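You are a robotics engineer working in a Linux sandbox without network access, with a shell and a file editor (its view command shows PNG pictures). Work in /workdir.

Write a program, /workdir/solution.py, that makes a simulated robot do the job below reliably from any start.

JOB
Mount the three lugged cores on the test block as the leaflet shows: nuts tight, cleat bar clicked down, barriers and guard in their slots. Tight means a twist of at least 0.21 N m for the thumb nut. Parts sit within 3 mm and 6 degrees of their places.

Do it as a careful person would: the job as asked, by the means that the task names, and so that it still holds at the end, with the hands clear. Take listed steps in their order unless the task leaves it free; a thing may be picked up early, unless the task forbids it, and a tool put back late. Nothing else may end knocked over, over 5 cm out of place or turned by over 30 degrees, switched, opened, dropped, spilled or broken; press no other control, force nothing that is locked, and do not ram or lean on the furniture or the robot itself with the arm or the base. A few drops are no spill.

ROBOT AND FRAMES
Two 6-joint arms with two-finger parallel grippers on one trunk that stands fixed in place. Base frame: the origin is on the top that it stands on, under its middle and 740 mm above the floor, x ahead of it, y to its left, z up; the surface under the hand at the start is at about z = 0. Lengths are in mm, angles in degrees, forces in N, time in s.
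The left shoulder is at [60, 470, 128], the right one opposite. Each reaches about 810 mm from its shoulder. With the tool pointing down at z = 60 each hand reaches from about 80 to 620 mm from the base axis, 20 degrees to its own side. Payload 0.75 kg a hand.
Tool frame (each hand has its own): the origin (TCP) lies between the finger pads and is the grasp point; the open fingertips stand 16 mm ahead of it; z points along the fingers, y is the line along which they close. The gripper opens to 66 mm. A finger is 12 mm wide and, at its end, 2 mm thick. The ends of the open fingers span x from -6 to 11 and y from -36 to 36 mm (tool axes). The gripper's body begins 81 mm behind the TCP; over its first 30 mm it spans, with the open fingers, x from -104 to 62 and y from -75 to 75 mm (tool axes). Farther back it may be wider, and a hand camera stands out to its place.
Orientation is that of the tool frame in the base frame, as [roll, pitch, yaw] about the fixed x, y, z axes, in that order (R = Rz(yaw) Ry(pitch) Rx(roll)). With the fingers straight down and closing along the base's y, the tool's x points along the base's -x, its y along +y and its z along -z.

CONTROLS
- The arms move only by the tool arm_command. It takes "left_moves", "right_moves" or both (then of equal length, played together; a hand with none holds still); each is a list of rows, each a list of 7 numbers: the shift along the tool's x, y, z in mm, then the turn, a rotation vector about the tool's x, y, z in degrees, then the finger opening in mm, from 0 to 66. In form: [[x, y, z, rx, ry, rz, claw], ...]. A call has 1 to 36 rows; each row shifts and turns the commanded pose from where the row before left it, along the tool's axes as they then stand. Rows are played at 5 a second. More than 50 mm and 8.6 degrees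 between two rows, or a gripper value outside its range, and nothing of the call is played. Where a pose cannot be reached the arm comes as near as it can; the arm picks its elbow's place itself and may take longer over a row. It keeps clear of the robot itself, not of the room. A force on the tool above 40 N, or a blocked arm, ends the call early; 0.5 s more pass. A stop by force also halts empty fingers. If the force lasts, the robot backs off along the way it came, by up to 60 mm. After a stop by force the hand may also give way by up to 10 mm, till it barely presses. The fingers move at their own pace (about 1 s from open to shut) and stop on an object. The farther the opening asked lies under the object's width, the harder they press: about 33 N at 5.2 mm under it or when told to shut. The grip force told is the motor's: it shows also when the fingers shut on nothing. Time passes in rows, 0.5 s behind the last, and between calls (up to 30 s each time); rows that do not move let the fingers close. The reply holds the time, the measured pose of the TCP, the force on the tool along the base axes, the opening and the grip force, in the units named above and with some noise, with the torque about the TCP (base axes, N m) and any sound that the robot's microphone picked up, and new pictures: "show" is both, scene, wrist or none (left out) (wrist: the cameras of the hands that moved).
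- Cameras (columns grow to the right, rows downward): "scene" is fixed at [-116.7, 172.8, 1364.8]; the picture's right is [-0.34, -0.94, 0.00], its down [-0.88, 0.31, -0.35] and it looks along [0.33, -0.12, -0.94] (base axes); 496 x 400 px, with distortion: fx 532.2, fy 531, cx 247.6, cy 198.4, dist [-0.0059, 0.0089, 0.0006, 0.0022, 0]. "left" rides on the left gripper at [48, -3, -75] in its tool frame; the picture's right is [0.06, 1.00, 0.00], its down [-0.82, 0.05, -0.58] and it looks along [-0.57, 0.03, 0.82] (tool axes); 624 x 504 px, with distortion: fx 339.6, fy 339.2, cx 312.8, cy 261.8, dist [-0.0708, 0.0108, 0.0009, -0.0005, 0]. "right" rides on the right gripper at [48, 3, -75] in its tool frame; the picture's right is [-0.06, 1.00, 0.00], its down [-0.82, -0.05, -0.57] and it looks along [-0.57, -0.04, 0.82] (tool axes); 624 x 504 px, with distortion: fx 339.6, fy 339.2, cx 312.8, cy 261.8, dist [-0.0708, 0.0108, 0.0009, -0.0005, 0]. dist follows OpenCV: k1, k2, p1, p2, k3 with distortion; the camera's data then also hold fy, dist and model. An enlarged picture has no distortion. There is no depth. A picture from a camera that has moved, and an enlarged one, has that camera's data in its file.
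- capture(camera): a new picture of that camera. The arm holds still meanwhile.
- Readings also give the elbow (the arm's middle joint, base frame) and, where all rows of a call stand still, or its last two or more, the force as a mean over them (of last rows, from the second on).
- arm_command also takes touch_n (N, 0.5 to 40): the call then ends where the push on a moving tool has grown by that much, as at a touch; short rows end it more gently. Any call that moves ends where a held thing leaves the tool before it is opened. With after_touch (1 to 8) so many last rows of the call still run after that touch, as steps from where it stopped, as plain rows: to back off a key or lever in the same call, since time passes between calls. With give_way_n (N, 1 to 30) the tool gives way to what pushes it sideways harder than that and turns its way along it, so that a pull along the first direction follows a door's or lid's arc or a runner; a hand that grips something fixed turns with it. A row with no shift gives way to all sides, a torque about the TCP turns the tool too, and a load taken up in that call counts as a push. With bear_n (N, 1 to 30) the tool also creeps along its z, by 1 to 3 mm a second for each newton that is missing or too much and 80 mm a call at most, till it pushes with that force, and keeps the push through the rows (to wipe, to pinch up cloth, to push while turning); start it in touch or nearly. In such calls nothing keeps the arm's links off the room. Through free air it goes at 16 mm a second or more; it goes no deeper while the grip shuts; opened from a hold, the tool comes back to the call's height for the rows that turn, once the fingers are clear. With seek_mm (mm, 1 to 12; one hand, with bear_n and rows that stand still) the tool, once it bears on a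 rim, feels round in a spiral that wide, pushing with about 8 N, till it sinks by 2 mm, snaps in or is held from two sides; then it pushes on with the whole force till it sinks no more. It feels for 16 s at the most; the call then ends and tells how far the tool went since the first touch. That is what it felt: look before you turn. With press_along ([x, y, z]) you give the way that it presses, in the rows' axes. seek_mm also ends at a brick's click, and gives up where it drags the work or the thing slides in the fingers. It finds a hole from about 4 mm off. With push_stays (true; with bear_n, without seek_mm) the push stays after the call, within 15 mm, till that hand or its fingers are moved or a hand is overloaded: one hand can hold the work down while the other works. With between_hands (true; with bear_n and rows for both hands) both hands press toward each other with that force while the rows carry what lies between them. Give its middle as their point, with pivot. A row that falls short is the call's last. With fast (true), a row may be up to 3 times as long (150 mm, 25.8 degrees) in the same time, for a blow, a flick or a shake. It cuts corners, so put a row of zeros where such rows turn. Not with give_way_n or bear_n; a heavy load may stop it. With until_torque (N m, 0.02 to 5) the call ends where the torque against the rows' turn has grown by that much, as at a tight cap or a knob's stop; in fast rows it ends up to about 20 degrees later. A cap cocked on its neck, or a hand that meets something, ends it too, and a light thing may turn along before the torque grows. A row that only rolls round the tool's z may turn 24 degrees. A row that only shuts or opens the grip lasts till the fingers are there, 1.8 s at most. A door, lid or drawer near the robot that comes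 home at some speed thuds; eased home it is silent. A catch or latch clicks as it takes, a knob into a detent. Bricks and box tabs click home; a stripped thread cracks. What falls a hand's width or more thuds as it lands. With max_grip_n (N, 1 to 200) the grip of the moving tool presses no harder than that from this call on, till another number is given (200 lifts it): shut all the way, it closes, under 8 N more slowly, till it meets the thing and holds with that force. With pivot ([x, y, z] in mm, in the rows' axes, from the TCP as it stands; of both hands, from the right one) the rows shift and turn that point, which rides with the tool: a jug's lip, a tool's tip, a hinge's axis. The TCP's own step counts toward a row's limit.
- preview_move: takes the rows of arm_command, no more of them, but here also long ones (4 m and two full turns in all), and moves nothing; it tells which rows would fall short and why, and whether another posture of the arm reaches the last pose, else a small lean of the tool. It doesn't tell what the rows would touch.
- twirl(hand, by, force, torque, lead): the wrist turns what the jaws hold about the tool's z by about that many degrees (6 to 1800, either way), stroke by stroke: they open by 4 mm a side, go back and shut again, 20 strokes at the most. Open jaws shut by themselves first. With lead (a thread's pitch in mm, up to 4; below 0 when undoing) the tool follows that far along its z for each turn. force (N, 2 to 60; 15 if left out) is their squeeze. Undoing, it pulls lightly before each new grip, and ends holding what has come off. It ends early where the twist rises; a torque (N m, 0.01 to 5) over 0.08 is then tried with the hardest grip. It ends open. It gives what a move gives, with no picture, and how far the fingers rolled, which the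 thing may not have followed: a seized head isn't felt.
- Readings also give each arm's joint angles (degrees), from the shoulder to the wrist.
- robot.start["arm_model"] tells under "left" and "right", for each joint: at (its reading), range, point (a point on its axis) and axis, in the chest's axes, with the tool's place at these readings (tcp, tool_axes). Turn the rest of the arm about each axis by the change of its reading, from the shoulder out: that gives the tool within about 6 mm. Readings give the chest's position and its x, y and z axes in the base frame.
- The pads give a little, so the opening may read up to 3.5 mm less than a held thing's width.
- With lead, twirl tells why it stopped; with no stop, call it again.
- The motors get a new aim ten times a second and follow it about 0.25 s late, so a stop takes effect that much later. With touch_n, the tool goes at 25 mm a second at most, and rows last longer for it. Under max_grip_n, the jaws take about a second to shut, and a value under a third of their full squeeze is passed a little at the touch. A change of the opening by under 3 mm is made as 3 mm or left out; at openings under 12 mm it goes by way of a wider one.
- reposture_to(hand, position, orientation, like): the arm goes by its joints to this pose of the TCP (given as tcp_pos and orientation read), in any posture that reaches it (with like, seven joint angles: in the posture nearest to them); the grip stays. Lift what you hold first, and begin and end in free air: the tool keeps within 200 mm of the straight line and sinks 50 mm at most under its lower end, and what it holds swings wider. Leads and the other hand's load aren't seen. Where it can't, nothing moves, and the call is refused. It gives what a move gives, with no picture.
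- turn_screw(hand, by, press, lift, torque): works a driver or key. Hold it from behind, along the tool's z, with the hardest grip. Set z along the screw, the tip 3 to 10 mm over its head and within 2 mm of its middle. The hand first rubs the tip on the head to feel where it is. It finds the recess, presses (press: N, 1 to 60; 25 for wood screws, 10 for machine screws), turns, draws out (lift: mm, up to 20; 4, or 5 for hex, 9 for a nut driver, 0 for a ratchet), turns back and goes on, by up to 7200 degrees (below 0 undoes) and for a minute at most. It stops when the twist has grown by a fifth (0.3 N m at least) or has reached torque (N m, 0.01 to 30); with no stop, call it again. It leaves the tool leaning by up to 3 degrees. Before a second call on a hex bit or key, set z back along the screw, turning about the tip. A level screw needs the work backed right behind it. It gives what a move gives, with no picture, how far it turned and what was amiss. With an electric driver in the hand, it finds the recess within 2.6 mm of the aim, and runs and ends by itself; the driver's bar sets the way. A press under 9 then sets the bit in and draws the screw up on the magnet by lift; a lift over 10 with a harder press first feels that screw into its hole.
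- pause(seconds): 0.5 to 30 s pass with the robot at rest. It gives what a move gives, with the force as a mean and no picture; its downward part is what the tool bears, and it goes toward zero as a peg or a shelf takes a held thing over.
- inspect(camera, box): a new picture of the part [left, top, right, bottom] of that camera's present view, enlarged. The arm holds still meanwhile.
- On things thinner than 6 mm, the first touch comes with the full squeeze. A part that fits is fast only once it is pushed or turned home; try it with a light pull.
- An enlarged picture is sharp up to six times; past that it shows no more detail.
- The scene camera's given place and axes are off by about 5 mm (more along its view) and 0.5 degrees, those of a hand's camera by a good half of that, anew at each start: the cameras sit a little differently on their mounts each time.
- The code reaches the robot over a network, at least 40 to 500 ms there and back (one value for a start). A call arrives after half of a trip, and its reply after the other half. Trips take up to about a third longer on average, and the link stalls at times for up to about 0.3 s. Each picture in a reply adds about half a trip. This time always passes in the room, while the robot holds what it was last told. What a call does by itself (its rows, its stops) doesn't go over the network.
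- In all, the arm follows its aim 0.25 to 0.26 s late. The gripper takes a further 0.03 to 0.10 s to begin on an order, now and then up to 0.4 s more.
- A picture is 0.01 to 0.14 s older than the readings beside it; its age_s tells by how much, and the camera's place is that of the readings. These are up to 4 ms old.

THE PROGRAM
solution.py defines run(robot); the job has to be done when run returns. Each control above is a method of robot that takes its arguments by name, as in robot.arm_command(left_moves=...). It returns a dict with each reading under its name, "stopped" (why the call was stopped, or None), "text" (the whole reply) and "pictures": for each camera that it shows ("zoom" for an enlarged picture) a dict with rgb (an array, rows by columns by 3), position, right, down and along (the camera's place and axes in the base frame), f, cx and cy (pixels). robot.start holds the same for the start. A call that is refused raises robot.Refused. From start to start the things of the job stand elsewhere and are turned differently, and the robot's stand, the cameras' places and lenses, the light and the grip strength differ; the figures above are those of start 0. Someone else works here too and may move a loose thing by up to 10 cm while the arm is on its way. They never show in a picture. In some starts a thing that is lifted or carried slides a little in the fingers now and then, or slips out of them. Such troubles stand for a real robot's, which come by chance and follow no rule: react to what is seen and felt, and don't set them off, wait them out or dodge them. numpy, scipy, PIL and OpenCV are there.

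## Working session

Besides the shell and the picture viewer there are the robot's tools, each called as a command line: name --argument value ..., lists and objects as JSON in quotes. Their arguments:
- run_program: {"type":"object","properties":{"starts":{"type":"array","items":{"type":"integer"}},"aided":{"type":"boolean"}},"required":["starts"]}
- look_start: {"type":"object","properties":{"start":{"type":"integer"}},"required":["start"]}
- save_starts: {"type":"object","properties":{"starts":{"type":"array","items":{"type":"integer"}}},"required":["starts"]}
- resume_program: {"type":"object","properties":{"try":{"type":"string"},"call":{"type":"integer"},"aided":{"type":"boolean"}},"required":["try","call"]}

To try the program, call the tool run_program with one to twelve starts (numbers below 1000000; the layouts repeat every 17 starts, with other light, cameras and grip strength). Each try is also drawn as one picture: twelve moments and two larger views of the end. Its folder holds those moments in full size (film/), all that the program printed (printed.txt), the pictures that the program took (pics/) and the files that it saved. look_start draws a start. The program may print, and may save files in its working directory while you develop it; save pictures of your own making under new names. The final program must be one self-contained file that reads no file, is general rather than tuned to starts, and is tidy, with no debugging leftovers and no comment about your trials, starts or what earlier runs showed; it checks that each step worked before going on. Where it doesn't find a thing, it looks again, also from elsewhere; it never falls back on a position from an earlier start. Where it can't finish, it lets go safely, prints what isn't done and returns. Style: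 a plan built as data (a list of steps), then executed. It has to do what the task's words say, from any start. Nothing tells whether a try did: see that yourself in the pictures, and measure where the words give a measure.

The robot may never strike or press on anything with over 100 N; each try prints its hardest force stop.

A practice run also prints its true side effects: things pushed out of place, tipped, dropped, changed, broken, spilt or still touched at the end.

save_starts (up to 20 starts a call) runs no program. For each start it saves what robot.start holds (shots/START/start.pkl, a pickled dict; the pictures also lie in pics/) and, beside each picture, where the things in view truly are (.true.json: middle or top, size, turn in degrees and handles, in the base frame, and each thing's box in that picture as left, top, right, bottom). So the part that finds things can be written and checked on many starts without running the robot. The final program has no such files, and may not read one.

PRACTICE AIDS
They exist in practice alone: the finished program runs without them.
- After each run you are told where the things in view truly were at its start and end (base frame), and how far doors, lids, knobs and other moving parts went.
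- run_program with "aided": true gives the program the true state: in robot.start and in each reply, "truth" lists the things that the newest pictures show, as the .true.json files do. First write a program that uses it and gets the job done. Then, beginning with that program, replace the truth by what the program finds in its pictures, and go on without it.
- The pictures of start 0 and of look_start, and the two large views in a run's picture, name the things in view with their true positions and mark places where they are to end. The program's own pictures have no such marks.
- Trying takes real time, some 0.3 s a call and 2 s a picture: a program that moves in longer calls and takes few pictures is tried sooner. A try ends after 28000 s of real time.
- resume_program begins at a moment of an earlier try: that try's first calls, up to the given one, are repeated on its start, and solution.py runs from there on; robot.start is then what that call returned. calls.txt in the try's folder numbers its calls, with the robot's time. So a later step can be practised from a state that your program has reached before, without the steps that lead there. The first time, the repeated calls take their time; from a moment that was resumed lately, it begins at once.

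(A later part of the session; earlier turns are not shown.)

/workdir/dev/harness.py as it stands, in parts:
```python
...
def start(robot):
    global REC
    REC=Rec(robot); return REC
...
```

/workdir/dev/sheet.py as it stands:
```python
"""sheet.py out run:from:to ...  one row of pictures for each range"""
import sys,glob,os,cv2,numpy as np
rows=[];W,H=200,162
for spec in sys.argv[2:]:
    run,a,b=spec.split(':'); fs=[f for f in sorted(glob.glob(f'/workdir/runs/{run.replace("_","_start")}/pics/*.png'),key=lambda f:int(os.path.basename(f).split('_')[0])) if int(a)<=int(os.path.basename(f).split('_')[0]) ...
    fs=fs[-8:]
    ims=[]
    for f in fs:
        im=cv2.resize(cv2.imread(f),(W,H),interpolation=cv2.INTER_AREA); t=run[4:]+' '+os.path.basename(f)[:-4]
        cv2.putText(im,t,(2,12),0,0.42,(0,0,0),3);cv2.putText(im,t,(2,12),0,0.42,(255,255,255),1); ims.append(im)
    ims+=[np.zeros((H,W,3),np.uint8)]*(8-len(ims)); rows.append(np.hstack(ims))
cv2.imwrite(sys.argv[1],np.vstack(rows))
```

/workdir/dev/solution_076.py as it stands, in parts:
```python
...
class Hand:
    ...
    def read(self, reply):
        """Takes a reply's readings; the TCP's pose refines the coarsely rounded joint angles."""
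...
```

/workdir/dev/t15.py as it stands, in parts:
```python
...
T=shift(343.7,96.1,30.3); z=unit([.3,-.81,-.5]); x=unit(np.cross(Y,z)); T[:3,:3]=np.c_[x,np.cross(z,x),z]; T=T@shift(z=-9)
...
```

View /workdir/v/a.png

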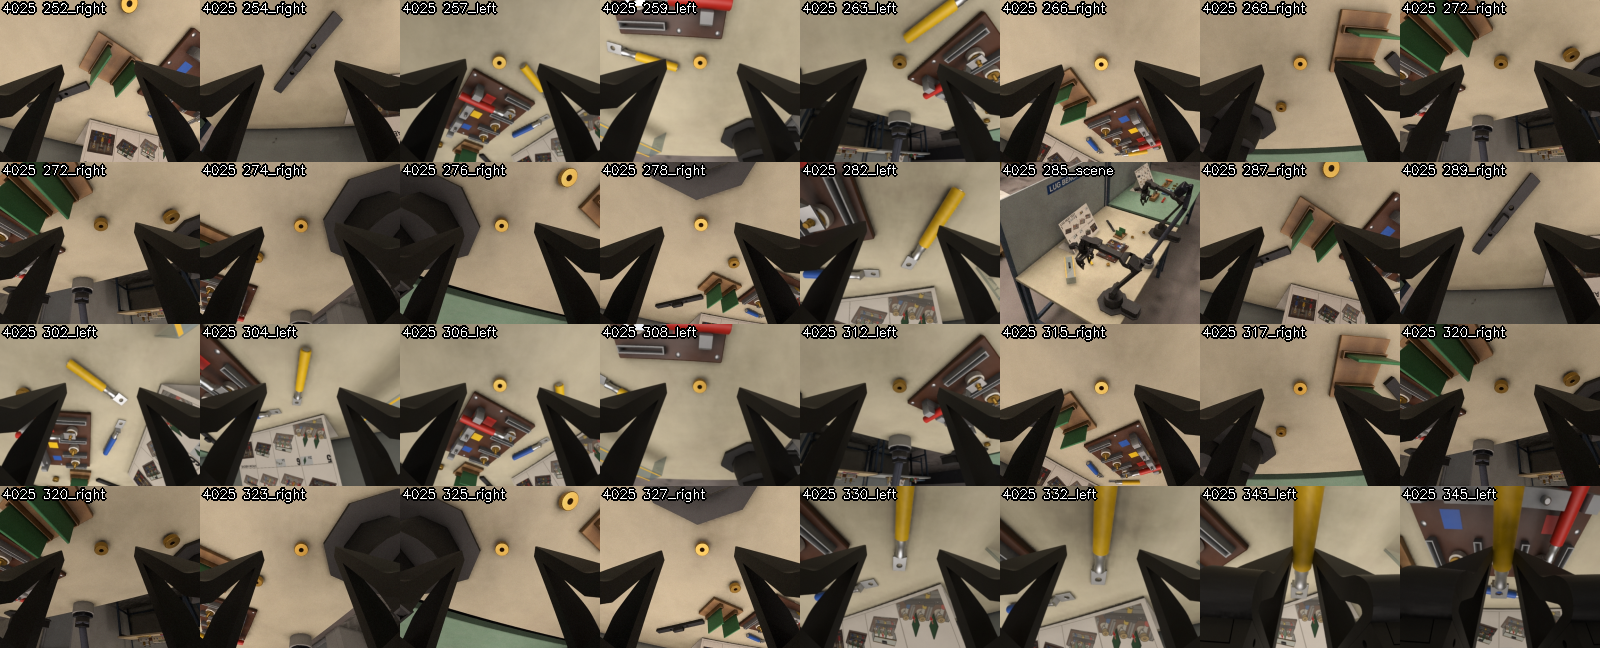

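run_program --starts '[4036,4037,4038,4039,4040,4041,4042,4043,4044,4045,4046,4047]'

```text
start 4036: the program ran to its end; ended at 1952 s after 752 calls; force stops 0; side effects: none; picture: runs/079_start4036/film.png
truly, at the start (base frame, mm): lugged core middle [482.0, 135.0, 9.0], turned -14.0 degrees; lugged core middle [202.0, 175.0, 9.0], turned -9.0 degrees; lugged core middle [409.0, 277.0, 9.0], turned 60.0 degrees; phase barrier middle [347.0, -92.0, 42.0], turned -78.0 degrees; phase barrier middle [360.0, -151.0, 42.0], turned -78.0 degrees; terminal guard middle [493.0, 498.0, 47.0], turned -22.0 degrees; thumb nut middle [450.0, -250.0, 9.0], turned -6.0 degrees; thumb nut middle [191.0, -178.0, 9.0], turned 143.0 degrees; thumb nut middle [144.0, 77.0, 9.0], turned 9.0 degrees; cleat bar middle [136.0, -302.0, 12.0], turned -47.0 degrees; slotted plywood holder middle [353.0, -121.0, 13.0], turned -78.0 degrees; leaflet middle [650.0, 77.0, 133.0], turned -89.0 degrees
truly, at the end (base frame, mm): lugged core middle [308.0, 101.0, 41.0], turned -90.0 degrees; lugged core middle [308.0, 25.0, 41.0], turned -90.0 degrees; lugged core middle [308.0, 175.0, 41.0], turned -90.0 degrees; phase barrier middle [371.0, 137.0, 42.0], turned 90.0 degrees; phase barrier middle [369.0, 63.0, 42.0], turned -90.0 degrees; terminal guard middle [370.0, 99.0, 59.0], turned -90.0 degrees; thumb nut middle [370.0, 25.0, 45.0], turned -24.0 degrees; thumb nut middle [370.0, 100.0, 45.0], turned -113.0 degrees; thumb nut middle [370.0, 175.0, 45.0], turned -24.0 degrees; cleat bar middle [265.0, 100.0, 63.0], turned -90.0 degrees

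start 4037: the program ran to its end; ended at 1735 s after 687 calls; force stops 0; side effects: none; picture: runs/079_start4037/film.png
truly, at the start (base frame, mm): lugged core middle [370.0, 201.0, 9.0], turned -75.0 degrees; lugged core middle [332.0, 270.0, 9.0], turned -95.0 degrees; lugged core middle [207.0, 412.0, 9.0], turned 133.0 degrees; phase barrier middle [286.0, -214.0, 42.0], turned -110.0 degrees; phase barrier middle [266.0, -270.0, 42.0], turned -110.0 degrees; terminal guard middle [495.0, 391.0, 47.0], turned 74.0 degrees; thumb nut middle [204.0, -11.0, 9.0], turned 15.0 degrees; thumb nut middle [162.0, -244.0, 9.0], turned -93.0 degrees; thumb nut middle [172.0, -149.0, 9.0], turned 83.0 degrees; cleat bar middle [481.0, -97.0, 12.0], turned 71.0 degrees; slotted plywood holder middle [276.0, -242.0, 13.0], turned -110.0 degrees; leaflet middle [665.0, -6.0, 133.0], turned -89.0 degrees
truly, at the end (base frame, mm): lugged core middle [308.0, 0.0, 41.0], turned -90.0 degrees; lugged core middle [307.0, -75.0, 41.0], turned -91.0 degrees; lugged core middle [307.0, 75.0, 41.0], turned -90.0 degrees; phase barrier middle [371.0, 38.0, 42.0], turned 90.0 degrees; phase barrier middle [371.0, -38.0, 42.0], turned -91.0 degrees; terminal guard middle [370.0, 0.0, 59.0], turned -90.0 degrees; thumb nut middle [370.0, 75.0, 45.0], turned -173.0 degrees; thumb nut middle [370.0, -75.0, 45.0], turned -156.0 degrees; thumb nut middle [370.0, 0.0, 45.0], turned -24.0 degrees; cleat bar middle [265.0, 0.0, 63.0], turned 90.0 degrees; slotted plywood holder middle [275.0, -243.0, 13.0], turned -111.0 degrees

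start 4038: the program ran to its end; ended at 1791 s after 705 calls; force stops 0; side effects: none; picture: runs/079_start4038/film.png
truly, at the start (base frame, mm): lugged core middle [502.0, -45.0, 9.0], turned -14.0 degrees; lugged core middle [132.0, 189.0, 9.0], turned -92.0 degrees; lugged core middle [168.0, 303.0, 9.0], turned -106.0 degrees; phase barrier middle [367.0, -182.0, 42.0], turned -92.0 degrees; phase barrier middle [364.0, -242.0, 42.0], turned -92.0 degrees; terminal guard middle [491.0, 401.0, 47.0], turned -109.0 degrees; thumb nut middle [169.0, 1.0, 9.0], turned 164.0 degrees; thumb nut middle [269.0, -226.0, 9.0], turned -24.0 degrees; thumb nut middle [43.0, -243.0, 9.0], turned -2.0 degrees; cleat bar middle [469.0, -293.0, 12.0], turned 77.0 degrees; slotted plywood holder middle [365.0, -212.0, 13.0], turned -92.0 degrees; leaflet middle [650.0, 20.0, 133.0], turned -90.0 degrees
truly, at the end (base frame, mm): lugged core middle [308.0, 1.0, 41.0], turned -90.0 degrees; lugged core middle [307.0, -75.0, 41.0], turned -91.0 degrees; lugged core middle [308.0, 75.0, 41.0], turned -90.0 degrees; phase barrier middle [369.0, 37.0, 42.0], turned 90.0 degrees; phase barrier middle [370.0, -37.0, 42.0], turned -90.0 degrees; terminal guard middle [371.0, -1.0, 59.0], turned 90.0 degrees; thumb nut middle [370.0, 75.0, 45.0], turned -25.0 degrees; thumb nut middle [370.0, 0.0, 45.0], turned -55.0 degrees; thumb nut middle [370.0, -75.0, 45.0], turned 156.0 degrees; cleat bar middle [265.0, 0.0, 63.0], turned 90.0 degrees; slotted plywood holder middle [365.0, -212.0, 13.0], turned -92.0 degrees

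start 4039: the program ran to its end; ended at 1878 s after 749 calls; force stops 0; side effects: none; picture: runs/079_start4039/film.png
truly, at the start (base frame, mm): lugged core middle [252.0, 126.0, 9.0], turned -53.0 degrees; lugged core middle [116.0, 271.0, 9.0], turned 40.0 degrees; lugged core middle [251.0, 280.0, 9.0], turned -5.0 degrees; phase barrier middle [276.0, -302.0, 42.0], turned -85.0 degrees; phase barrier middle [281.0, -361.0, 42.0], turned -85.0 degrees; terminal guard middle [408.0, 197.0, 47.0], turned -108.0 degrees; thumb nut middle [78.0, -46.0, 9.0], turned 147.0 degrees; thumb nut middle [34.0, -331.0, 9.0], turned -93.0 degrees; thumb nut middle [10.0, -115.0, 9.0], turned 70.0 degrees; cleat bar middle [386.0, -501.0, 12.0], turned 134.0 degrees; leaflet middle [518.0, -183.0, 133.0], turned -83.0 degrees; slotted plywood holder middle [278.0, -331.0, 13.0], turned -85.0 degrees
truly, at the end (base frame, mm): lugged core middle [206.0, -100.0, 41.0], turned -91.0 degrees; lugged core middle [207.0, -175.0, 41.0], turned -90.0 degrees; lugged core middle [207.0, -26.0, 41.0], turned -90.0 degrees; phase barrier middle [271.0, -62.0, 42.0], turned -90.0 degrees; phase barrier middle [270.0, -137.0, 42.0], turned -90.0 degrees; terminal guard middle [270.0, -100.0, 59.0], turned -90.0 degrees; thumb nut middle [270.0, -25.0, 45.0], turned 109.0 degrees; thumb nut middle [270.0, -175.0, 45.0], turned -180.0 degrees; thumb nut middle [270.0, -100.0, 45.0], turned 36.0 degrees; cleat bar middle [165.0, -100.0, 63.0], turned -90.0 degrees; slotted plywood holder middle [278.0, -331.0, 13.0], turned -85.0 degrees; leaflet middle [518.0, -183.0, 133.0], turned -83.0 degrees

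start 4040: the program ran to its end; ended at 2115 s after 745 calls; force stops 0; side effects: none; picture: runs/079_start4040/film.png
truly, at the start (base frame, mm): lugged core middle [302.0, 289.0, 9.0], turned -76.0 degrees; lugged core middle [458.0, 513.0, 9.0], turned -108.0 degrees; lugged core middle [133.0, 91.0, 9.0], turned 54.0 degrees; phase barrier middle [372.0, -120.0, 42.0], turned -85.0 degrees; phase barrier middle [377.0, -180.0, 42.0], turned -85.0 degrees; terminal guard middle [475.0, 320.0, 47.0], turned 95.0 degrees; thumb nut middle [161.0, -168.0, 9.0], turned -142.0 degrees; thumb nut middle [490.0, -70.0, 9.0], turned 51.0 degrees; thumb nut middle [306.0, -252.0, 9.0], turned 137.0 degrees; cleat bar middle [426.0, -353.0, 12.0], turned 179.0 degrees; slotted plywood holder middle [375.0, -150.0, 13.0], turned -85.0 degrees; leaflet middle [643.0, 87.0, 133.0], turned -88.0 degrees
truly, at the end (base frame, mm): lugged core middle [308.0, 100.0, 41.0], turned -90.0 degrees; lugged core middle [307.0, 26.0, 41.0], turned -90.0 degrees; lugged core middle [308.0, 175.0, 41.0], turned -90.0 degrees; phase barrier middle [370.0, 138.0, 42.0], turned 90.0 degrees; phase barrier middle [369.0, 62.0, 42.0], turned -90.0 degrees; terminal guard middle [371.0, 100.0, 59.0], turned 90.0 degrees; thumb nut middle [370.0, 100.0, 45.0], turned -20.0 degrees; thumb nut middle [370.0, 175.0, 45.0], turned 88.0 degrees; thumb nut middle [370.0, 25.0, 45.0], turned 100.0 degrees; cleat bar middle [265.0, 100.0, 63.0], turned -90.0 degrees; slotted plywood holder middle [374.0, -149.0, 13.0], turned -85.0 degrees

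start 4041: the program ran to its end; ended at 1876 s after 741 calls; force stops 0; side effects: none; picture: runs/079_start4041/film.png
truly, at the start (base frame, mm): lugged core middle [131.0, 214.0, 9.0], turned -77.0 degrees; lugged core middle [257.0, 433.0, 9.0], turned 37.0 degrees; lugged core middle [368.0, 437.0, 9.0], turned 5.0 degrees; phase barrier middle [215.0, -203.0, 42.0], turned -61.0 degrees; phase barrier middle [244.0, -255.0, 42.0], turned -61.0 degrees; terminal guard middle [481.0, 299.0, 47.0], turned -75.0 degrees; thumb nut middle [398.0, -324.0, 9.0], turned 111.0 degrees; thumb nut middle [413.0, -131.0, 9.0], turned -28.0 degrees; thumb nut middle [276.0, -395.0, 9.0], turned 149.0 degrees; cleat bar middle [462.0, -271.0, 12.0], turned -79.0 degrees; slotted plywood holder middle [230.0, -229.0, 13.0], turned -61.0 degrees; leaflet middle [671.0, 152.0, 133.0], turned -86.0 degrees
truly, at the end (base frame, mm): lugged core middle [307.0, 51.0, 41.0], turned -90.0 degrees; lugged core middle [307.0, -24.0, 41.0], turned -90.0 degrees; lugged core middle [308.0, 125.0, 41.0], turned -90.0 degrees; phase barrier middle [370.0, 88.0, 42.0], turned 90.0 degrees; phase barrier middle [370.0, 13.0, 42.0], turned 90.0 degrees; terminal guard middle [370.0, 50.0, 59.0], turned -90.0 degrees; thumb nut middle [370.0, 50.0, 45.0], turned -92.0 degrees; thumb nut middle [370.0, 125.0, 45.0], turned -145.0 degrees; thumb nut middle [370.0, -25.0, 45.0], turned 125.0 degrees; cleat bar middle [265.0, 50.0, 63.0], turned -90.0 degrees; slotted plywood holder middle [230.0, -230.0, 13.0], turned -61.0 degrees

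start 4042: the program ran to its end; ended at 1822 s after 741 calls; force stops 0; side effects: none; picture: runs/079_start4042/film.png
truly, at the start (base frame, mm): lugged core middle [389.0, 177.0, 9.0], turned -105.0 degrees; lugged core middle [488.0, 36.0, 9.0], turned -13.0 degrees; lugged core middle [253.0, 458.0, 9.0], turned 62.0 degrees; phase barrier middle [378.0, -210.0, 42.0], turned -95.0 degrees; phase barrier middle [373.0, -269.0, 42.0], turned -95.0 degrees; terminal guard middle [477.0, 410.0, 47.0], turned -47.0 degrees; thumb nut middle [268.0, 177.0, 9.0], turned -64.0 degrees; thumb nut middle [261.0, -269.0, 9.0], turned -146.0 degrees; thumb nut middle [200.0, -399.0, 9.0], turned 43.0 degrees; cleat bar middle [536.0, -330.0, 12.0], turned -40.0 degrees; slotted plywood holder middle [375.0, -239.0, 13.0], turned -95.0 degrees; leaflet middle [675.0, 12.0, 133.0], turned -88.0 degrees
truly, at the end (base frame, mm): lugged core middle [306.0, 0.0, 41.0], turned -90.0 degrees; lugged core middle [306.0, -76.0, 41.0], turned -90.0 degrees; lugged core middle [307.0, 75.0, 41.0], turned -90.0 degrees; phase barrier middle [370.0, 38.0, 42.0], turned 90.0 degrees; phase barrier middle [370.0, -37.0, 42.0], turned -90.0 degrees; terminal guard middle [370.0, -1.0, 59.0], turned -90.0 degrees; thumb nut middle [370.0, 75.0, 45.0], turned -52.0 degrees; thumb nut middle [370.0, 0.0, 45.0], turned 158.0 degrees; thumb nut middle [370.0, -75.0, 45.0], turned -179.0 degrees; cleat bar middle [265.0, 0.0, 63.0], turned -90.0 degrees; slotted plywood holder middle [375.0, -239.0, 13.0], turned -95.0 degrees

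start 4043: the program ran to its end; ended at 1974 s after 743 calls; force stops 0; side effects: none; picture: runs/079_start4043/film.png
truly, at the start (base frame, mm): lugged core middle [122.0, 139.0, 9.0], turned -13.0 degrees; lugged core middle [486.0, 531.0, 9.0], turned 77.0 degrees; lugged core middle [241.0, 406.0, 9.0], turned -84.0 degrees; phase barrier middle [375.0, -49.0, 42.0], turned -112.0 degrees; phase barrier middle [353.0, -105.0, 42.0], turned -112.0 degrees; terminal guard middle [464.0, 269.0, 47.0], turned 100.0 degrees; thumb nut middle [510.0, -32.0, 9.0], turned -99.0 degrees; thumb nut middle [332.0, -227.0, 9.0], turned 77.0 degrees; thumb nut middle [132.0, -175.0, 9.0], turned -173.0 degrees; cleat bar middle [557.0, -247.0, 12.0], turned 60.0 degrees; slotted plywood holder middle [364.0, -77.0, 13.0], turned -112.0 degrees; leaflet middle [657.0, 195.0, 133.0], turned -90.0 degrees
truly, at the end (base frame, mm): lugged core middle [307.0, 150.0, 41.0], turned -90.0 degrees; lugged core middle [308.0, 74.0, 41.0], turned -90.0 degrees; lugged core middle [307.0, 225.0, 41.0], turned -90.0 degrees; phase barrier middle [371.0, 188.0, 42.0], turned -90.0 degrees; phase barrier middle [370.0, 113.0, 42.0], turned -90.0 degrees; terminal guard middle [371.0, 149.0, 59.0], turned 90.0 degrees; thumb nut middle [370.0, 225.0, 45.0], turned -82.0 degrees; thumb nut middle [370.0, 150.0, 45.0], turned 121.0 degrees; thumb nut middle [370.0, 75.0, 45.0], turned -41.0 degrees; cleat bar middle [265.0, 150.0, 63.0], turned 90.0 degrees

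start 4044: the program ran to its end; ended at 1852 s after 670 calls; force stops 0; side effects: none; picture: runs/079_start4044/film.png
truly, at the start (base frame, mm): lugged core middle [488.0, 52.0, 9.0], turned -27.0 degrees; lugged core middle [355.0, 245.0, 9.0], turned 129.0 degrees; lugged core middle [189.0, 300.0, 9.0], turned 67.0 degrees; phase barrier middle [355.0, -284.0, 42.0], turned -114.0 degrees; phase barrier middle [331.0, -339.0, 42.0], turned -114.0 degrees; terminal guard middle [489.0, 349.0, 47.0], turned 91.0 degrees; thumb nut middle [325.0, -177.0, 9.0], turned 97.0 degrees; thumb nut middle [220.0, -301.0, 9.0], turned 156.0 degrees; thumb nut middle [244.0, -195.0, 9.0], turned -116.0 degrees; cleat bar middle [499.0, -201.0, 12.0], turned -109.0 degrees; slotted plywood holder middle [343.0, -311.0, 13.0], turned -114.0 degrees; leaflet middle [677.0, -11.0, 133.0], turned -87.0 degrees
truly, at the end (base frame, mm): lugged core middle [307.0, 1.0, 41.0], turned -90.0 degrees; lugged core middle [308.0, -75.0, 41.0], turned -91.0 degrees; lugged core middle [308.0, 75.0, 41.0], turned -90.0 degrees; phase barrier middle [370.0, 38.0, 42.0], turned 90.0 degrees; phase barrier middle [369.0, -38.0, 42.0], turned -90.0 degrees; terminal guard middle [371.0, -1.0, 59.0], turned 90.0 degrees; thumb nut middle [370.0, 75.0, 45.0], turned -163.0 degrees; thumb nut middle [370.0, -75.0, 45.0], turned 106.0 degrees; thumb nut middle [370.0, 0.0, 45.0], turned -159.0 degrees; cleat bar middle [265.0, 0.0, 63.0], turned -90.0 degrees; slotted plywood holder middle [342.0, -312.0, 13.0], turned -114.0 degrees

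start 4045: the program ran to its end; ended at 2329 s after 837 calls; force stops 0; side effects: none; picture: runs/079_start4045/film.png
truly, at the start (base frame, mm): lugged core middle [325.0, 160.0, 9.0], turned 130.0 degrees; lugged core middle [80.0, -73.0, 9.0], turned -173.0 degrees; lugged core middle [296.0, 312.0, 9.0], turned -76.0 degrees; phase barrier middle [300.0, -307.0, 42.0], turned -99.0 degrees; phase barrier middle [291.0, -367.0, 42.0], turned -99.0 degrees; terminal guard middle [441.0, 237.0, 47.0], turned 90.0 degrees; thumb nut middle [467.0, -145.0, 9.0], turned 28.0 degrees; thumb nut middle [146.0, -329.0, 9.0], turned -71.0 degrees; thumb nut middle [570.0, -342.0, 9.0], turned -105.0 degrees; cleat bar middle [472.0, -294.0, 12.0], turned 76.0 degrees; slotted plywood holder middle [296.0, -337.0, 13.0], turned -99.0 degrees; leaflet middle [653.0, -97.0, 133.0], turned -90.0 degrees
truly, at the end (base frame, mm): lugged core middle [306.0, -100.0, 41.0], turned -90.0 degrees; lugged core middle [307.0, -174.0, 41.0], turned -90.0 degrees; lugged core middle [306.0, -26.0, 41.0], turned -90.0 degrees; phase barrier middle [370.0, -62.0, 42.0], turned -90.0 degrees; phase barrier middle [370.0, -137.0, 42.0], turned -90.0 degrees; terminal guard middle [370.0, -100.0, 59.0], turned 90.0 degrees; thumb nut middle [370.0, -25.0, 45.0], turned -19.0 degrees; thumb nut middle [370.0, -175.0, 45.0], turned -164.0 degrees; thumb nut middle [370.0, -100.0, 45.0], turned -55.0 degrees; cleat bar middle [265.0, -100.0, 63.0], turned 90.0 degrees; slotted plywood holder middle [296.0, -337.0, 13.0], turned -99.0 degrees

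start 4046: the program ran to its end; ended at 2054 s after 834 calls; force stops 0; side effects: none; picture: runs/079_start4046/film.png
truly, at the start (base frame, mm): lugged core middle [351.0, 230.0, 9.0], turned -73.0 degrees; lugged core middle [132.0, 240.0, 9.0], turned -168.0 degrees; lugged core middle [364.0, 359.0, 9.0], turned -110.0 degrees; phase barrier middle [362.0, -231.0, 42.0], turned -66.0 degrees; phase barrier middle [387.0, -285.0, 42.0], turned -66.0 degrees; terminal guard middle [326.0, 19.0, 47.0], turned -170.0 degrees; thumb nut middle [470.0, -98.0, 9.0], turned -129.0 degrees; thumb nut middle [316.0, -426.0, 9.0], turned -156.0 degrees; thumb nut middle [130.0, -335.0, 9.0], turned -39.0 degrees; cleat bar middle [480.0, -241.0, 12.0], turned 83.0 degrees; slotted plywood holder middle [374.0, -258.0, 13.0], turned -66.0 degrees; leaflet middle [674.0, 36.0, 133.0], turned -90.0 degrees
truly, at the end (base frame, mm): lugged core middle [308.0, 0.0, 41.0], turned -90.0 degrees; lugged core middle [306.0, -75.0, 41.0], turned -90.0 degrees; lugged core middle [308.0, 76.0, 41.0], turned -90.0 degrees; phase barrier middle [369.0, 37.0, 42.0], turned 90.0 degrees; phase barrier middle [370.0, -38.0, 42.0], turned -90.0 degrees; terminal guard middle [370.0, 0.0, 59.0], turned 90.0 degrees; thumb nut middle [370.0, 75.0, 45.0], turned 141.0 degrees; thumb nut middle [370.0, -75.0, 45.0], turned 118.0 degrees; thumb nut middle [370.0, 0.0, 45.0], turned 64.0 degrees; cleat bar middle [265.0, 0.0, 63.0], turned 90.0 degrees; slotted plywood holder middle [374.0, -258.0, 13.0], turned -66.0 degrees

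start 4047: the program ran to its end; ended at 1848 s after 730 calls; force stops 0; side effects: none; picture: runs/079_start4047/film.png
truly, at the start (base frame, mm): lugged core middle [102.0, 179.0, 9.0], turned -82.0 degrees; lugged core middle [292.0, 276.0, 9.0], turned -86.0 degrees; lugged core middle [121.0, 293.0, 9.0], turned -63.0 degrees; phase barrier middle [278.0, -183.0, 42.0], turned -88.0 degrees; phase barrier middle [279.0, -243.0, 42.0], turned -88.0 degrees; terminal guard middle [423.0, 463.0, 47.0], turned 59.0 degrees; thumb nut middle [467.0, 117.0, 9.0], turned -100.0 degrees; thumb nut middle [427.0, -89.0, 9.0], turned 95.0 degrees; thumb nut middle [201.0, -169.0, 9.0], turned 95.0 degrees; cleat bar middle [461.0, -264.0, 12.0], turned 173.0 degrees; slotted plywood holder middle [278.0, -213.0, 13.0], turned -88.0 degrees; leaflet middle [620.0, 109.0, 133.0], turned -89.0 degrees
truly, at the end (base frame, mm): lugged core middle [258.0, 50.0, 41.0], turned -90.0 degrees; lugged core middle [256.0, -26.0, 41.0], turned -90.0 degrees; lugged core middle [257.0, 126.0, 41.0], turned -90.0 degrees; phase barrier middle [320.0, 87.0, 42.0], turned 90.0 degrees; phase barrier middle [320.0, 13.0, 42.0], turned -90.0 degrees; terminal guard middle [320.0, 50.0, 59.0], turned -90.0 degrees; thumb nut middle [320.0, 125.0, 45.0], turned -82.0 degrees; thumb nut middle [320.0, 50.0, 45.0], turned 41.0 degrees; thumb nut middle [320.0, -25.0, 45.0], turned 83.0 degrees; cleat bar middle [215.0, 50.0, 63.0], turned -90.0 degrees; slotted plywood holder middle [278.0, -214.0, 13.0], turned -88.0 degrees
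```

```bash
cd /workdir; md5sum solution.py; for d in runs/079_start*; do echo "$d printed=$(wc -c < $d/printed.txt) scenes=$(ls $d/pics | grep -c 'scene.png') : $(ls $d/pics | grep 'scene.png' | cut -d_ -f1 | sort -n | tr '\n' ' ')"; done; ls -d runs/06[89]* runs/07[0-4]*; for d in runs/06[89]* runs/07[0-4]*; do echo $d $(wc -l < $d/solution.py); done
```

```text
f85e60e1a75c458a9f53aaa7bbe0192d  solution.py
runs/079_start4036 printed=0 scenes=12 : 000 004 048 120 158 223 343 491 621 658 732 767 
runs/079_start4037 printed=0 scenes=12 : 000 004 043 138 173 211 332 462 577 614 668 701 
runs/079_start4038 printed=0 scenes=12 : 000 004 043 114 150 221 343 469 595 634 677 711 
runs/079_start4039 printed=0 scenes=13 : 000 004 041 080 133 196 258 392 527 642 677 715 763 
runs/079_start4040 printed=0 scenes=13 : 000 004 047 103 184 217 254 375 508 618 656 726 764 
runs/079_start4041 printed=0 scenes=13 : 000 004 046 117 125 174 211 341 468 641 677 719 758 
runs/079_start4042 printed=0 scenes=14 : 000 004 045 118 152 187 308 438 569 588 611 683 719 754 
runs/079_start4043 printed=0 scenes=13 : 000 004 044 115 150 186 303 460 582 634 672 679 755 
runs/079_start4044 printed=0 scenes=12 : 000 004 045 113 151 188 308 437 562 598 654 687 
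runs/079_start4045 printed=0 scenes=15 : 000 004 047 099 144 183 189 244 264 516 653 757 792 826 860 
runs/079_start4046 printed=0 scenes=13 : 000 005 044 230 235 285 320 447 593 738 774 814 855 
runs/079_start4047 printed=0 scenes=13 : 000 004 044 114 148 168 274 387 506 638 675 714 749 
runs/068_start3024
runs/069_start3030
runs/070_start3024
runs/071_start3024
runs/072_start3030
runs/073_start2040
runs/074_start2040
runs/068_start3024 11
runs/069_start3030 11
runs/070_start3024 12
runs/071_start3024 3
runs/072_start3030 3
runs/073_start2040 4
runs/074_start2040 4
```

```bash
cd /workdir && cat runs/070_start3024/solution.py; echo ------; cat runs/069_start3030/solution.py; echo -----; cat runs/074_start2040/solution.py; ls dev | grep -i "undo\|probe\|twist"; python3 dev/sheet.py v/a.png 079_4039:70:90 079_4040:85:110 079_4042:565:592 079_4042:588:615 079_4043:665:684 079_4045:85:104 079_4045:240:275 079_4046:130:240 079_4047:145:175
```

```text
import numpy as np
from scipy.spatial.transform import Rotation
def run(robot):
    def state(r):
        R=Rotation.from_euler('xyz',r['left_orientation'],degrees=True).as_matrix()
        return R,-np.dot(r['left_torque'],R[:,2]),r['left_torque'][2],np.degrees(np.arctan2(R[1,1],R[0,1]))
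    r=robot.start; R,t,tz,a=state(r); print('start twist %.2f angle %.1f width %.1f'%(t,a,r['left_grip_width']),r['left_gripper_force'])
    axis=R.T@np.array([0,0,1.])
    for k in range(24):
        r=robot.arm_command(left_moves=[[0,0,0,*map(float,axis*-2.5),0],[0]*7],show='none')
        _,t,tz,a=state(r); print(k,'twist %.2f angle %.1f'%(t,a),r['left_ft_force'],r['left_grip_width'],r['stopped'],[l for l in r['text'].split('\n') if 'crack' in l or 'sound' in l])
    robot.arm_command(left_moves=[[0,0,0,0,0,0,42]]*4+[[0,0,-10,0,0,0,42]]*4,show='none')
------
import numpy as np
from scipy.spatial.transform import Rotation
def run(robot):
    def state(r):
        R=Rotation.from_euler('xyz',r['left_orientation'],degrees=True).as_matrix()
        return R,-np.dot(r['left_torque'],R[:,2]),r['left_torque'][2],np.degrees(np.arctan2(R[1,1],R[0,1]))
    r=robot.start; R,t,tz,a=state(r); print('start twist %.2f tz %.2f angle %.1f width %.1f'%(t,tz,a,r['left_grip_width']),r['left_tcp_pos'],r['left_orientation'])
    axis=R.T@np.array([0,0,1.])
    for k in range(22):
        r=robot.arm_command(left_moves=[[0,0,0,*map(float,axis*2.0),0],[0]*7],show='none')
        _,t,tz,a=state(r); print(k,'twist %.2f tz %.2f angle %.1f'%(t,tz,a),r['left_ft_force'],r['stopped'])
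-----
exec(open('/workdir/dev/harness.py').read())
PLAN=PLAN[:5]
_r=run
def run(robot): _r(robot,'065_start2040/state_4.pkl')
```

View /workdir/v/a.png

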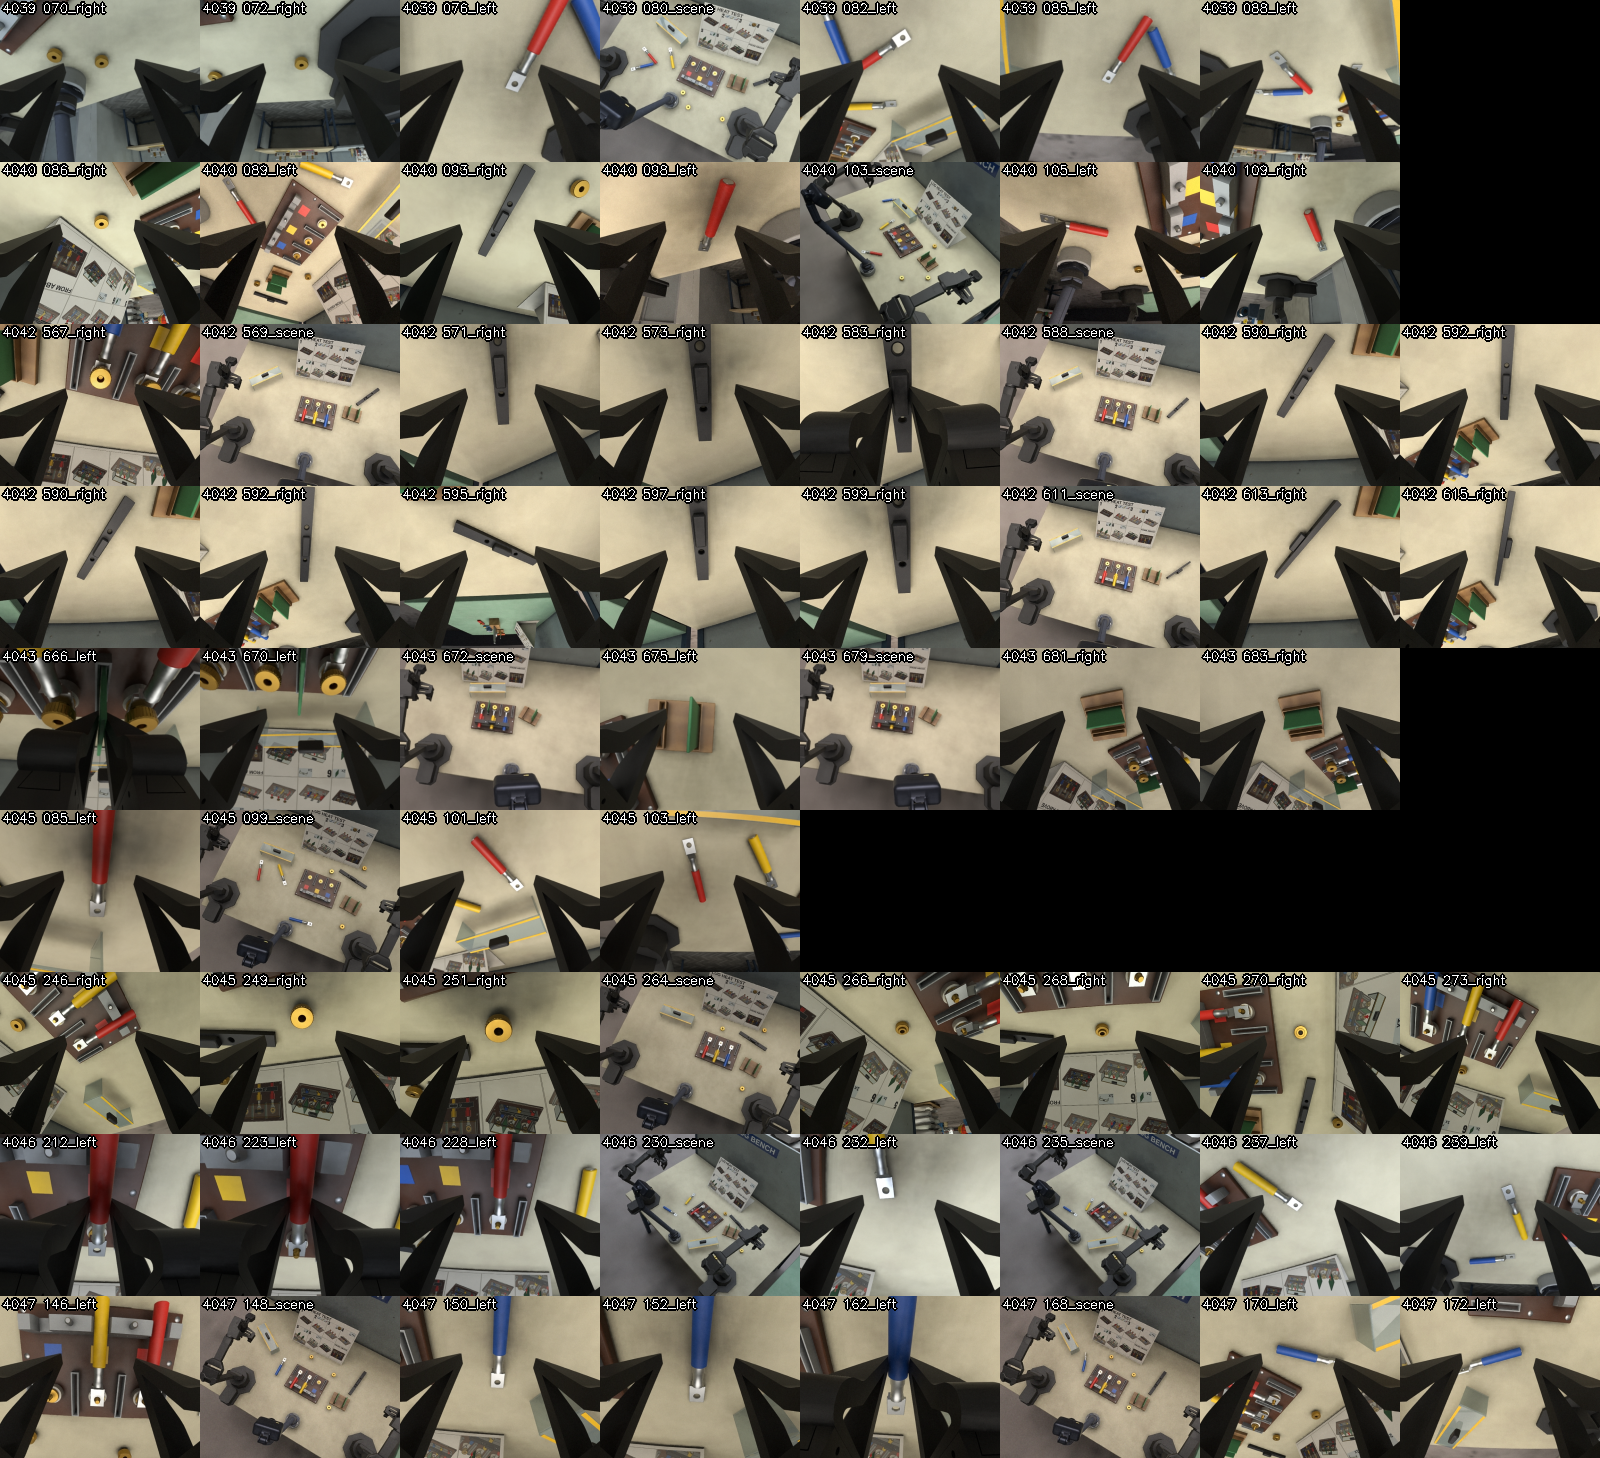

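```bash
cd /workdir && echo 4047; ls runs/079_start4047/pics | grep png | sort -n | awk -F_ '$1>=270 && $1<=390' | tr '\n' ' '; echo; grep -n "capture" runs/079_start4047/calls.txt | awk '$1+0>=255 && $1+0<=385' | tr '\n' ';'; echo; sed -n '355,378p' runs/079_start4047/calls.txt | tr '\n' ';'; echo; echo 4045;  ls runs/079_start4045/pics | grep png | sort -n | awk -F_ '$1>=240 && $1<=660' | tr '\n' ' '; echo; grep -n "capture" runs/079_start4045/calls.txt | awk '$1+0>=225 && $1+0<=640' | cut -d' ' -f1,2 | cut -d: -f2 | tr '\n' ';'
```

```text
4047
272_left.png 274_scene.png 276_left.png 278_left.png 280_left.png 290_left.png 292_left.png 294_left.png 296_left.png 301_left.png 305_left.png 309_left.png 384_left.png 387_scene.png 389_left.png 
256:256 604.6 s capture;261:261 610.5 s capture;265:265 616.6 s capture;268:268 630.7 s capture;338:338 870.5 s capture;340:340 875.4 s capture;342:342 884.4 s capture;345:345 904.7 s capture;347:347 906.7 s capture;357:357 921.2 s capture;359:359 924.4 s capture;361:361 927.2 s capture;363:363 928.7 s capture;370:370 938.0 s capture;374:374 944.6 s capture;378:378 965.1 s capture;
355 918.4 s arm_command;356 921.1 s arm_command;357 921.2 s capture;358 924.3 s arm_command;359 924.4 s capture;360 927.0 s arm_command;361 927.2 s capture;362 928.5 s arm_command;363 928.7 s capture;364 930.4 s arm_command;365 932.0 s arm_command;366 933.8 s arm_command;367 935.4 s arm_command;368 936.8 s arm_command;369 937.9 s arm_command;370 938.0 s capture;371 940.3 s arm_command;372 943.1 s arm_command;373 944.6 s arm_command;374 944.6 s capture;375 958.4 s arm_command;376 963.3 s arm_command;377 965.0 s arm_command;378 965.1 s capture;
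4045
242_right.png 244_scene.png 246_right.png 249_right.png 251_right.png 264_scene.png 266_right.png 268_right.png 270_right.png 273_right.png 276_right.png 278_right.png 288_right.png 299_left.png 301_left.png 304_left.png 308_left.png 310_left.png 320_left.png 331_left.png 333_left.png 336_right.png 340_left.png 342_left.png 351_left.png 353_left.png 355_left.png 357_left.png 363_left.png 367_left.png 372_right.png 514_right.png 516_scene.png 518_right.png 521_right.png 523_right.png 532_right.png 534_right.png 536_right.png 538_right.png 545_right.png 549_right.png 552_right.png 651_right.png 653_scene.png 655_right.png 657_right.png 659_right.png 
226 623.4;228 627.3;230 631.8;232 654.5;234 690.1;236 692.4;246 709.0;256 739.8;258 745.8;261 755.6;264 795.8;266 797.9;276 814.4;286 840.2;288 846.1;291 857.9;294 881.0;296 883.2;305 897.6;307 902.9;309 906.0;311 907.8;317 916.2;321 923.0;325 943.7;461 1290.5;463 1296.6;465 1306.8;468 1333.0;470 1335.4;479 1350.0;481 1357.1;483 1360.3;485 1362.3;491 1370.8;495 1379.4;498 1394.3;593 1697.6;595 1702.8;597 1709.9;599 1720.3;601 1722.6;610 1736.9;612 1741.6;614 1744.7;616 1746.5;621 1753.4;625 1761.5;628 1773.0;
```

```bash
cd /workdir && awk '$1>=318 && $1<=339 {printf "%s %s %s (%.1f);\n",$1,$2,$4,$2-p} {p=$2}' runs/079_start4047/calls.txt; echo; awk '$1>=578 && $1<=594 {printf "%s %s %s (%.1f);\n",$1,$2,$4,$2-p} {p=$2}' runs/079_start4045/calls.txt; cat runs/069_start3030/printed.txt | cut -c1-110 | head -24; grep -n "def back_off" -A14 src/d_hand.py; grep -n "def twist" -A6 src/d_hand.py
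```

```text
318 828.7 arm_command (5.2);
319 832.4 arm_command (3.7);
320 833.4 arm_command (1.0);
321 839.0 arm_command (5.6);
322 842.6 arm_command (3.6);
323 849.0 arm_command (6.4);
324 852.7 arm_command (3.7);
325 854.4 arm_command (1.7);
326 856.1 arm_command (1.7);
327 857.5 arm_command (1.4);
328 858.5 arm_command (1.0);
329 859.5 arm_command (1.0);
330 860.5 arm_command (1.0);
331 861.5 arm_command (1.0);
332 862.6 arm_command (1.1);
333 863.6 arm_command (1.0);
334 864.6 arm_command (1.0);
335 866.0 arm_command (1.4);
336 868.8 arm_command (2.8);
337 870.4 arm_command (1.6);
338 870.5 capture (0.1);
339 875.3 arm_command (4.8);

578 1677.8 arm_command (1.2);
579 1679.0 arm_command (1.2);
580 1680.2 arm_command (1.2);
581 1681.4 arm_command (1.2);
582 1682.6 arm_command (1.2);
583 1683.7 arm_command (1.1);
584 1684.9 arm_command (1.2);
585 1686.1 arm_command (1.2);
586 1687.3 arm_command (1.2);
587 1688.5 arm_command (1.2);
588 1689.7 arm_command (1.2);
589 1690.9 arm_command (1.2);
590 1692.5 arm_command (1.6);
591 1695.5 arm_command (3.0);
592 1697.3 arm_command (1.8);
593 1697.6 capture (0.3);
594 1702.4 arm_command (4.8);
start twist 0.59 tz 0.59 angle 119.8 width 26.0 [372.7, -0.4, 56.1] [-179.6, 2.2, -150.2]
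0 twist -0.13 tz -0.14 angle 119.9 [-6.1, 11.1, -6.7] None
1 twist -0.46 tz -0.47 angle 121.7 [-7.6, 15.0, -6.3] None
2 twist -0.37 tz -0.39 angle 123.5 [-7.6, 14.8, -8.6] None
3 twist -0.34 tz -0.36 angle 125.8 [-8.5, 14.7, -6.7] None
4 twist -0.30 tz -0.32 angle 127.8 [-8.1, 14.3, -8.6] None
5 twist -0.28 tz -0.30 angle 129.8 [0.0, 2.1, -3.9] None
6 twist -0.24 tz -0.26 angle 132.0 [-6.9, 12.6, -6.4] None
7 twist -0.23 tz -0.25 angle 134.0 [-7.2, 11.6, -6.5] None
8 twist -0.22 tz -0.24 angle 136.3 [-7.1, 12.8, -6.3] None
9 twist -0.16 tz -0.18 angle 138.0 [-8.0, 12.9, -6.2] None
10 twist -0.19 tz -0.21 angle 140.3 [-8.5, 14.1, -6.7] None
11 twist -0.18 tz -0.20 angle 142.0 [-6.9, 13.6, -6.9] None
12 twist -0.13 tz -0.15 angle 144.1 [-9.7, 17.2, -6.5] None
13 twist -0.15 tz -0.15 angle 146.1 [6.9, -10.3, 0.4] None
14 twist -0.16 tz -0.17 angle 148.0 [1.5, -0.9, -1.2] None
15 twist -0.21 tz -0.22 angle 150.2 [3.3, -3.1, -0.2] None
16 twist -0.11 tz -0.13 angle 152.1 [-9.8, 15.0, -6.1] None
17 twist -0.14 tz -0.16 angle 154.1 [-9.8, 16.2, -4.3] None
18 twist -0.14 tz -0.15 angle 156.2 [0.8, -1.7, -0.8] None
19 twist -0.14 tz -0.15 angle 158.1 [1.5, -0.3, -1.6] None
20 twist -0.13 tz -0.15 angle 160.1 [-9.8, 17.5, -6.4] None
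21 twist -0.13 tz -0.14 angle 162.1 [0.4, -1.3, 0.2] None
198:    def back_off(self, most=LIFT):
199-        """Goes straight up, by less where the arm doesn't reach that high."""
200-        for mm in np.arange(most, 0, -5):
201-            if self.joints_for(shift(z=mm) @ self.tool) is not None:
202-                return self.rise(mm)
203-
204-    def lower_to(self, z, push=9):
205-        """Goes straight down to a height, or till it pushes so hard; tells if it is about there.
206-
207-        It stops short at first, so as not to overshoot.
208-        """
209-        free = self.sink(self.tool[2, 3] - z - 1.5)
210-        short = self.tool[2, 3] - z
211-        if free and short > 0.5 and self.push < push:
212-            free = self.sink(min(short, 4))
77:    def twist(self):
78-        """The torque, in N m, that the last joint works against as it rolls forward."""
79-        return -np.dot(self.reply[f"{self.side}_torque"], self.tool[:3, 2])
80-
81-    @property
82-    def push(self):
83-        """The force that the tool bears down with; in free air, friction makes that a few newtons."""
```

```bash
cd /workdir && cat > solution.py <<'EOF'
import numpy as np
from scipy.spatial.transform import Rotation
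def run(robot):
    side='left' if robot.start['left_grip_width']<30 else 'right'
    def state(r):
        R=Rotation.from_euler('xyz',r[side+'_orientation'],degrees=True).as_matrix()
        return R,-np.dot(r[side+'_torque'],R[:,2]),r[side+'_torque'][2],np.degrees(np.arctan2(R[1,1],R[0,1]))
    r=robot.start; R,t,tz,a=state(r); print(side,'start twist %.2f tz %.2f angle %.1f width %.1f'%(t,tz,a,r[side+'_grip_width']),r[side+'_tcp_pos'],r[side+'_orientation'])
    axis=R.T@np.array([0,0,1.])
    for k in range(30):
        r=robot.arm_command(**{side+'_moves':[[0,0,0,*map(float,axis*(1.0 if k<10 else 2.5)),0],[0]*7]},show='none')
        _,t,tz,a=state(r); print(k,'twist %.2f tz %.2f angle %.1f'%(t,tz,a),r['stopped'])
EOF
```

```text
(no output)
```

resume_program --try "079_start4047" --call 334

```text
start 4047: the program ran to its end; ended at 895 s after 30 calls; force stops 0; side effects: lug nut0 is still touched; picture: runs/080_start4047/film.png
truly, at the start (base frame, mm): lugged core middle [102.0, 179.0, 9.0], turned -82.0 degrees; lugged core middle [292.0, 276.0, 9.0], turned -86.0 degrees; lugged core middle [121.0, 293.0, 9.0], turned -63.0 degrees; phase barrier middle [278.0, -183.0, 42.0], turned -88.0 degrees; phase barrier middle [279.0, -243.0, 42.0], turned -88.0 degrees; terminal guard middle [423.0, 463.0, 47.0], turned 59.0 degrees; thumb nut middle [467.0, 117.0, 9.0], turned -100.0 degrees; thumb nut middle [427.0, -89.0, 9.0], turned 95.0 degrees; thumb nut middle [201.0, -169.0, 9.0], turned 95.0 degrees; cleat bar middle [461.0, -264.0, 12.0], turned 173.0 degrees; slotted plywood holder middle [278.0, -213.0, 13.0], turned -88.0 degrees; leaflet middle [620.0, 109.0, 133.0], turned -89.0 degrees
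truly, at the end (base frame, mm): lugged core middle [258.0, 50.0, 41.0], turned -90.0 degrees; lugged core middle [258.0, -25.0, 41.0], turned -90.0 degrees; lugged core middle [257.0, 126.0, 41.0], turned -90.0 degrees; phase barrier middle [278.0, -183.0, 42.0], turned -88.0 degrees; phase barrier middle [279.0, -243.0, 42.0], turned -88.0 degrees; terminal guard middle [423.0, 463.0, 47.0], turned 59.0 degrees; thumb nut middle [320.0, 125.0, 45.0], turned -30.0 degrees; thumb nut middle [427.0, -89.0, 9.0], turned 95.0 degrees; thumb nut middle [201.0, -169.0, 9.0], turned 95.0 degrees; cleat bar middle [461.0, -264.0, 12.0], turned 173.0 degrees; leaflet middle [620.0, 109.0, 133.0], turned -89.0 degrees; slotted plywood holder middle [278.0, -213.0, 13.0], turned -88.0 degrees
left start twist 0.59 tz 0.59 angle 113.8 width 26.2 [319.8, 123.0, 56.3] [179.5, 1.8, -156.2]
0 twist 0.15 tz 0.15 angle 113.6 None
1 twist -0.19 tz -0.19 angle 113.7 None
2 twist -0.21 tz -0.21 angle 114.9 None
3 twist -0.24 tz -0.25 angle 115.9 None
4 twist -0.28 tz -0.29 angle 116.7 None
5 twist -0.30 tz -0.31 angle 117.6 None
6 twist -0.35 tz -0.36 angle 118.4 None
7 twist -0.37 tz -0.37 angle 119.6 None
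8 twist -0.41 tz -0.41 angle 120.4 None
9 twist -0.40 tz -0.40 angle 121.6 None
10 twist -0.38 tz -0.39 angle 124.0 None
11 twist -0.35 tz -0.35 angle 126.7 None
12 twist -0.31 tz -0.31 angle 129.1 None
13 twist -0.27 tz -0.27 angle 131.7 None
14 twist -0.28 tz -0.28 angle 134.4 None
15 twist -0.20 tz -0.21 angle 137.0 None
16 twist -0.22 tz -0.23 angle 139.5 None
17 twist -0.21 tz -0.21 angle 141.9 None
18 twist -0.18 tz -0.18 angle 144.2 None
19 twist -0.21 tz -0.21 angle 146.8 None
20 twist -0.20 tz -0.21 angle 149.5 None
21 twist -0.13 tz -0.14 angle 151.9 None
22 twist -0.12 tz -0.13 angle 154.7 None
23 twist -0.17 tz -0.17 angle 157.0 None
24 twist -0.16 tz -0.17 angle 159.7 None
25 twist -0.22 tz -0.23 angle 161.6 None
26 twist -0.11 tz -0.12 angle 164.5 None
27 twist -0.18 tz -0.20 angle 166.8 None
28 twist -0.16 tz -0.16 angle 169.5 None
29 twist -0.21 tz -0.22 angle 171.7 None
```

```bash
cd /workdir && cp dev/solution_076.py solution.py && md5sum solution.py runs/079_start4047/solution.py runs/078_start4024/solution.py runs/076_start4013/solution.py && python3 -c "
ns={'__name__':'solution'}; exec(compile(open('solution.py').read(),'solution.py','exec'),ns); print(callable(ns['run']), len(ns['PLAN']),'steps')" && grep -c "open(\|pickle\|/workdir" solution.py; head -30 solution.py
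```

```text
f85e60e1a75c458a9f53aaa7bbe0192d  solution.py
f85e60e1a75c458a9f53aaa7bbe0192d  runs/079_start4047/solution.py
f85e60e1a75c458a9f53aaa7bbe0192d  runs/078_start4024/solution.py
f85e60e1a75c458a9f53aaa7bbe0192d  runs/076_start4013/solution.py
True 10 steps
0
"""Mounts three lugged cores on the test block, as the leaflet shows.

The block is found from above and then serves as the target on which both arms and their cameras
are calibrated. Parts are found by colour and located by fitting edge models to the pictures.
PLAN lists the leaflet's steps; each is fetched, fitted and checked before the next one begins.
Lengths are in mm, angles in degrees, and poses are 4 x 4 matrices.
"""
import contextlib
import copy
import itertools
from dataclasses import dataclass, field, replace
from functools import cache, cached_property

import cv2
import numpy as np
from scipy import ndimage
from scipy.optimize import least_squares
from scipy.spatial.transform import Rotation

# ------------------------------------------------------------------------------------- geometry

X, Y, Z = np.eye(3)
NONE = np.zeros(3)


def unit(v):
    v = np.asarray(v, float)
    return v / np.maximum(np.linalg.norm(v, axis=-1, keepdims=True), 1e-9)
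```

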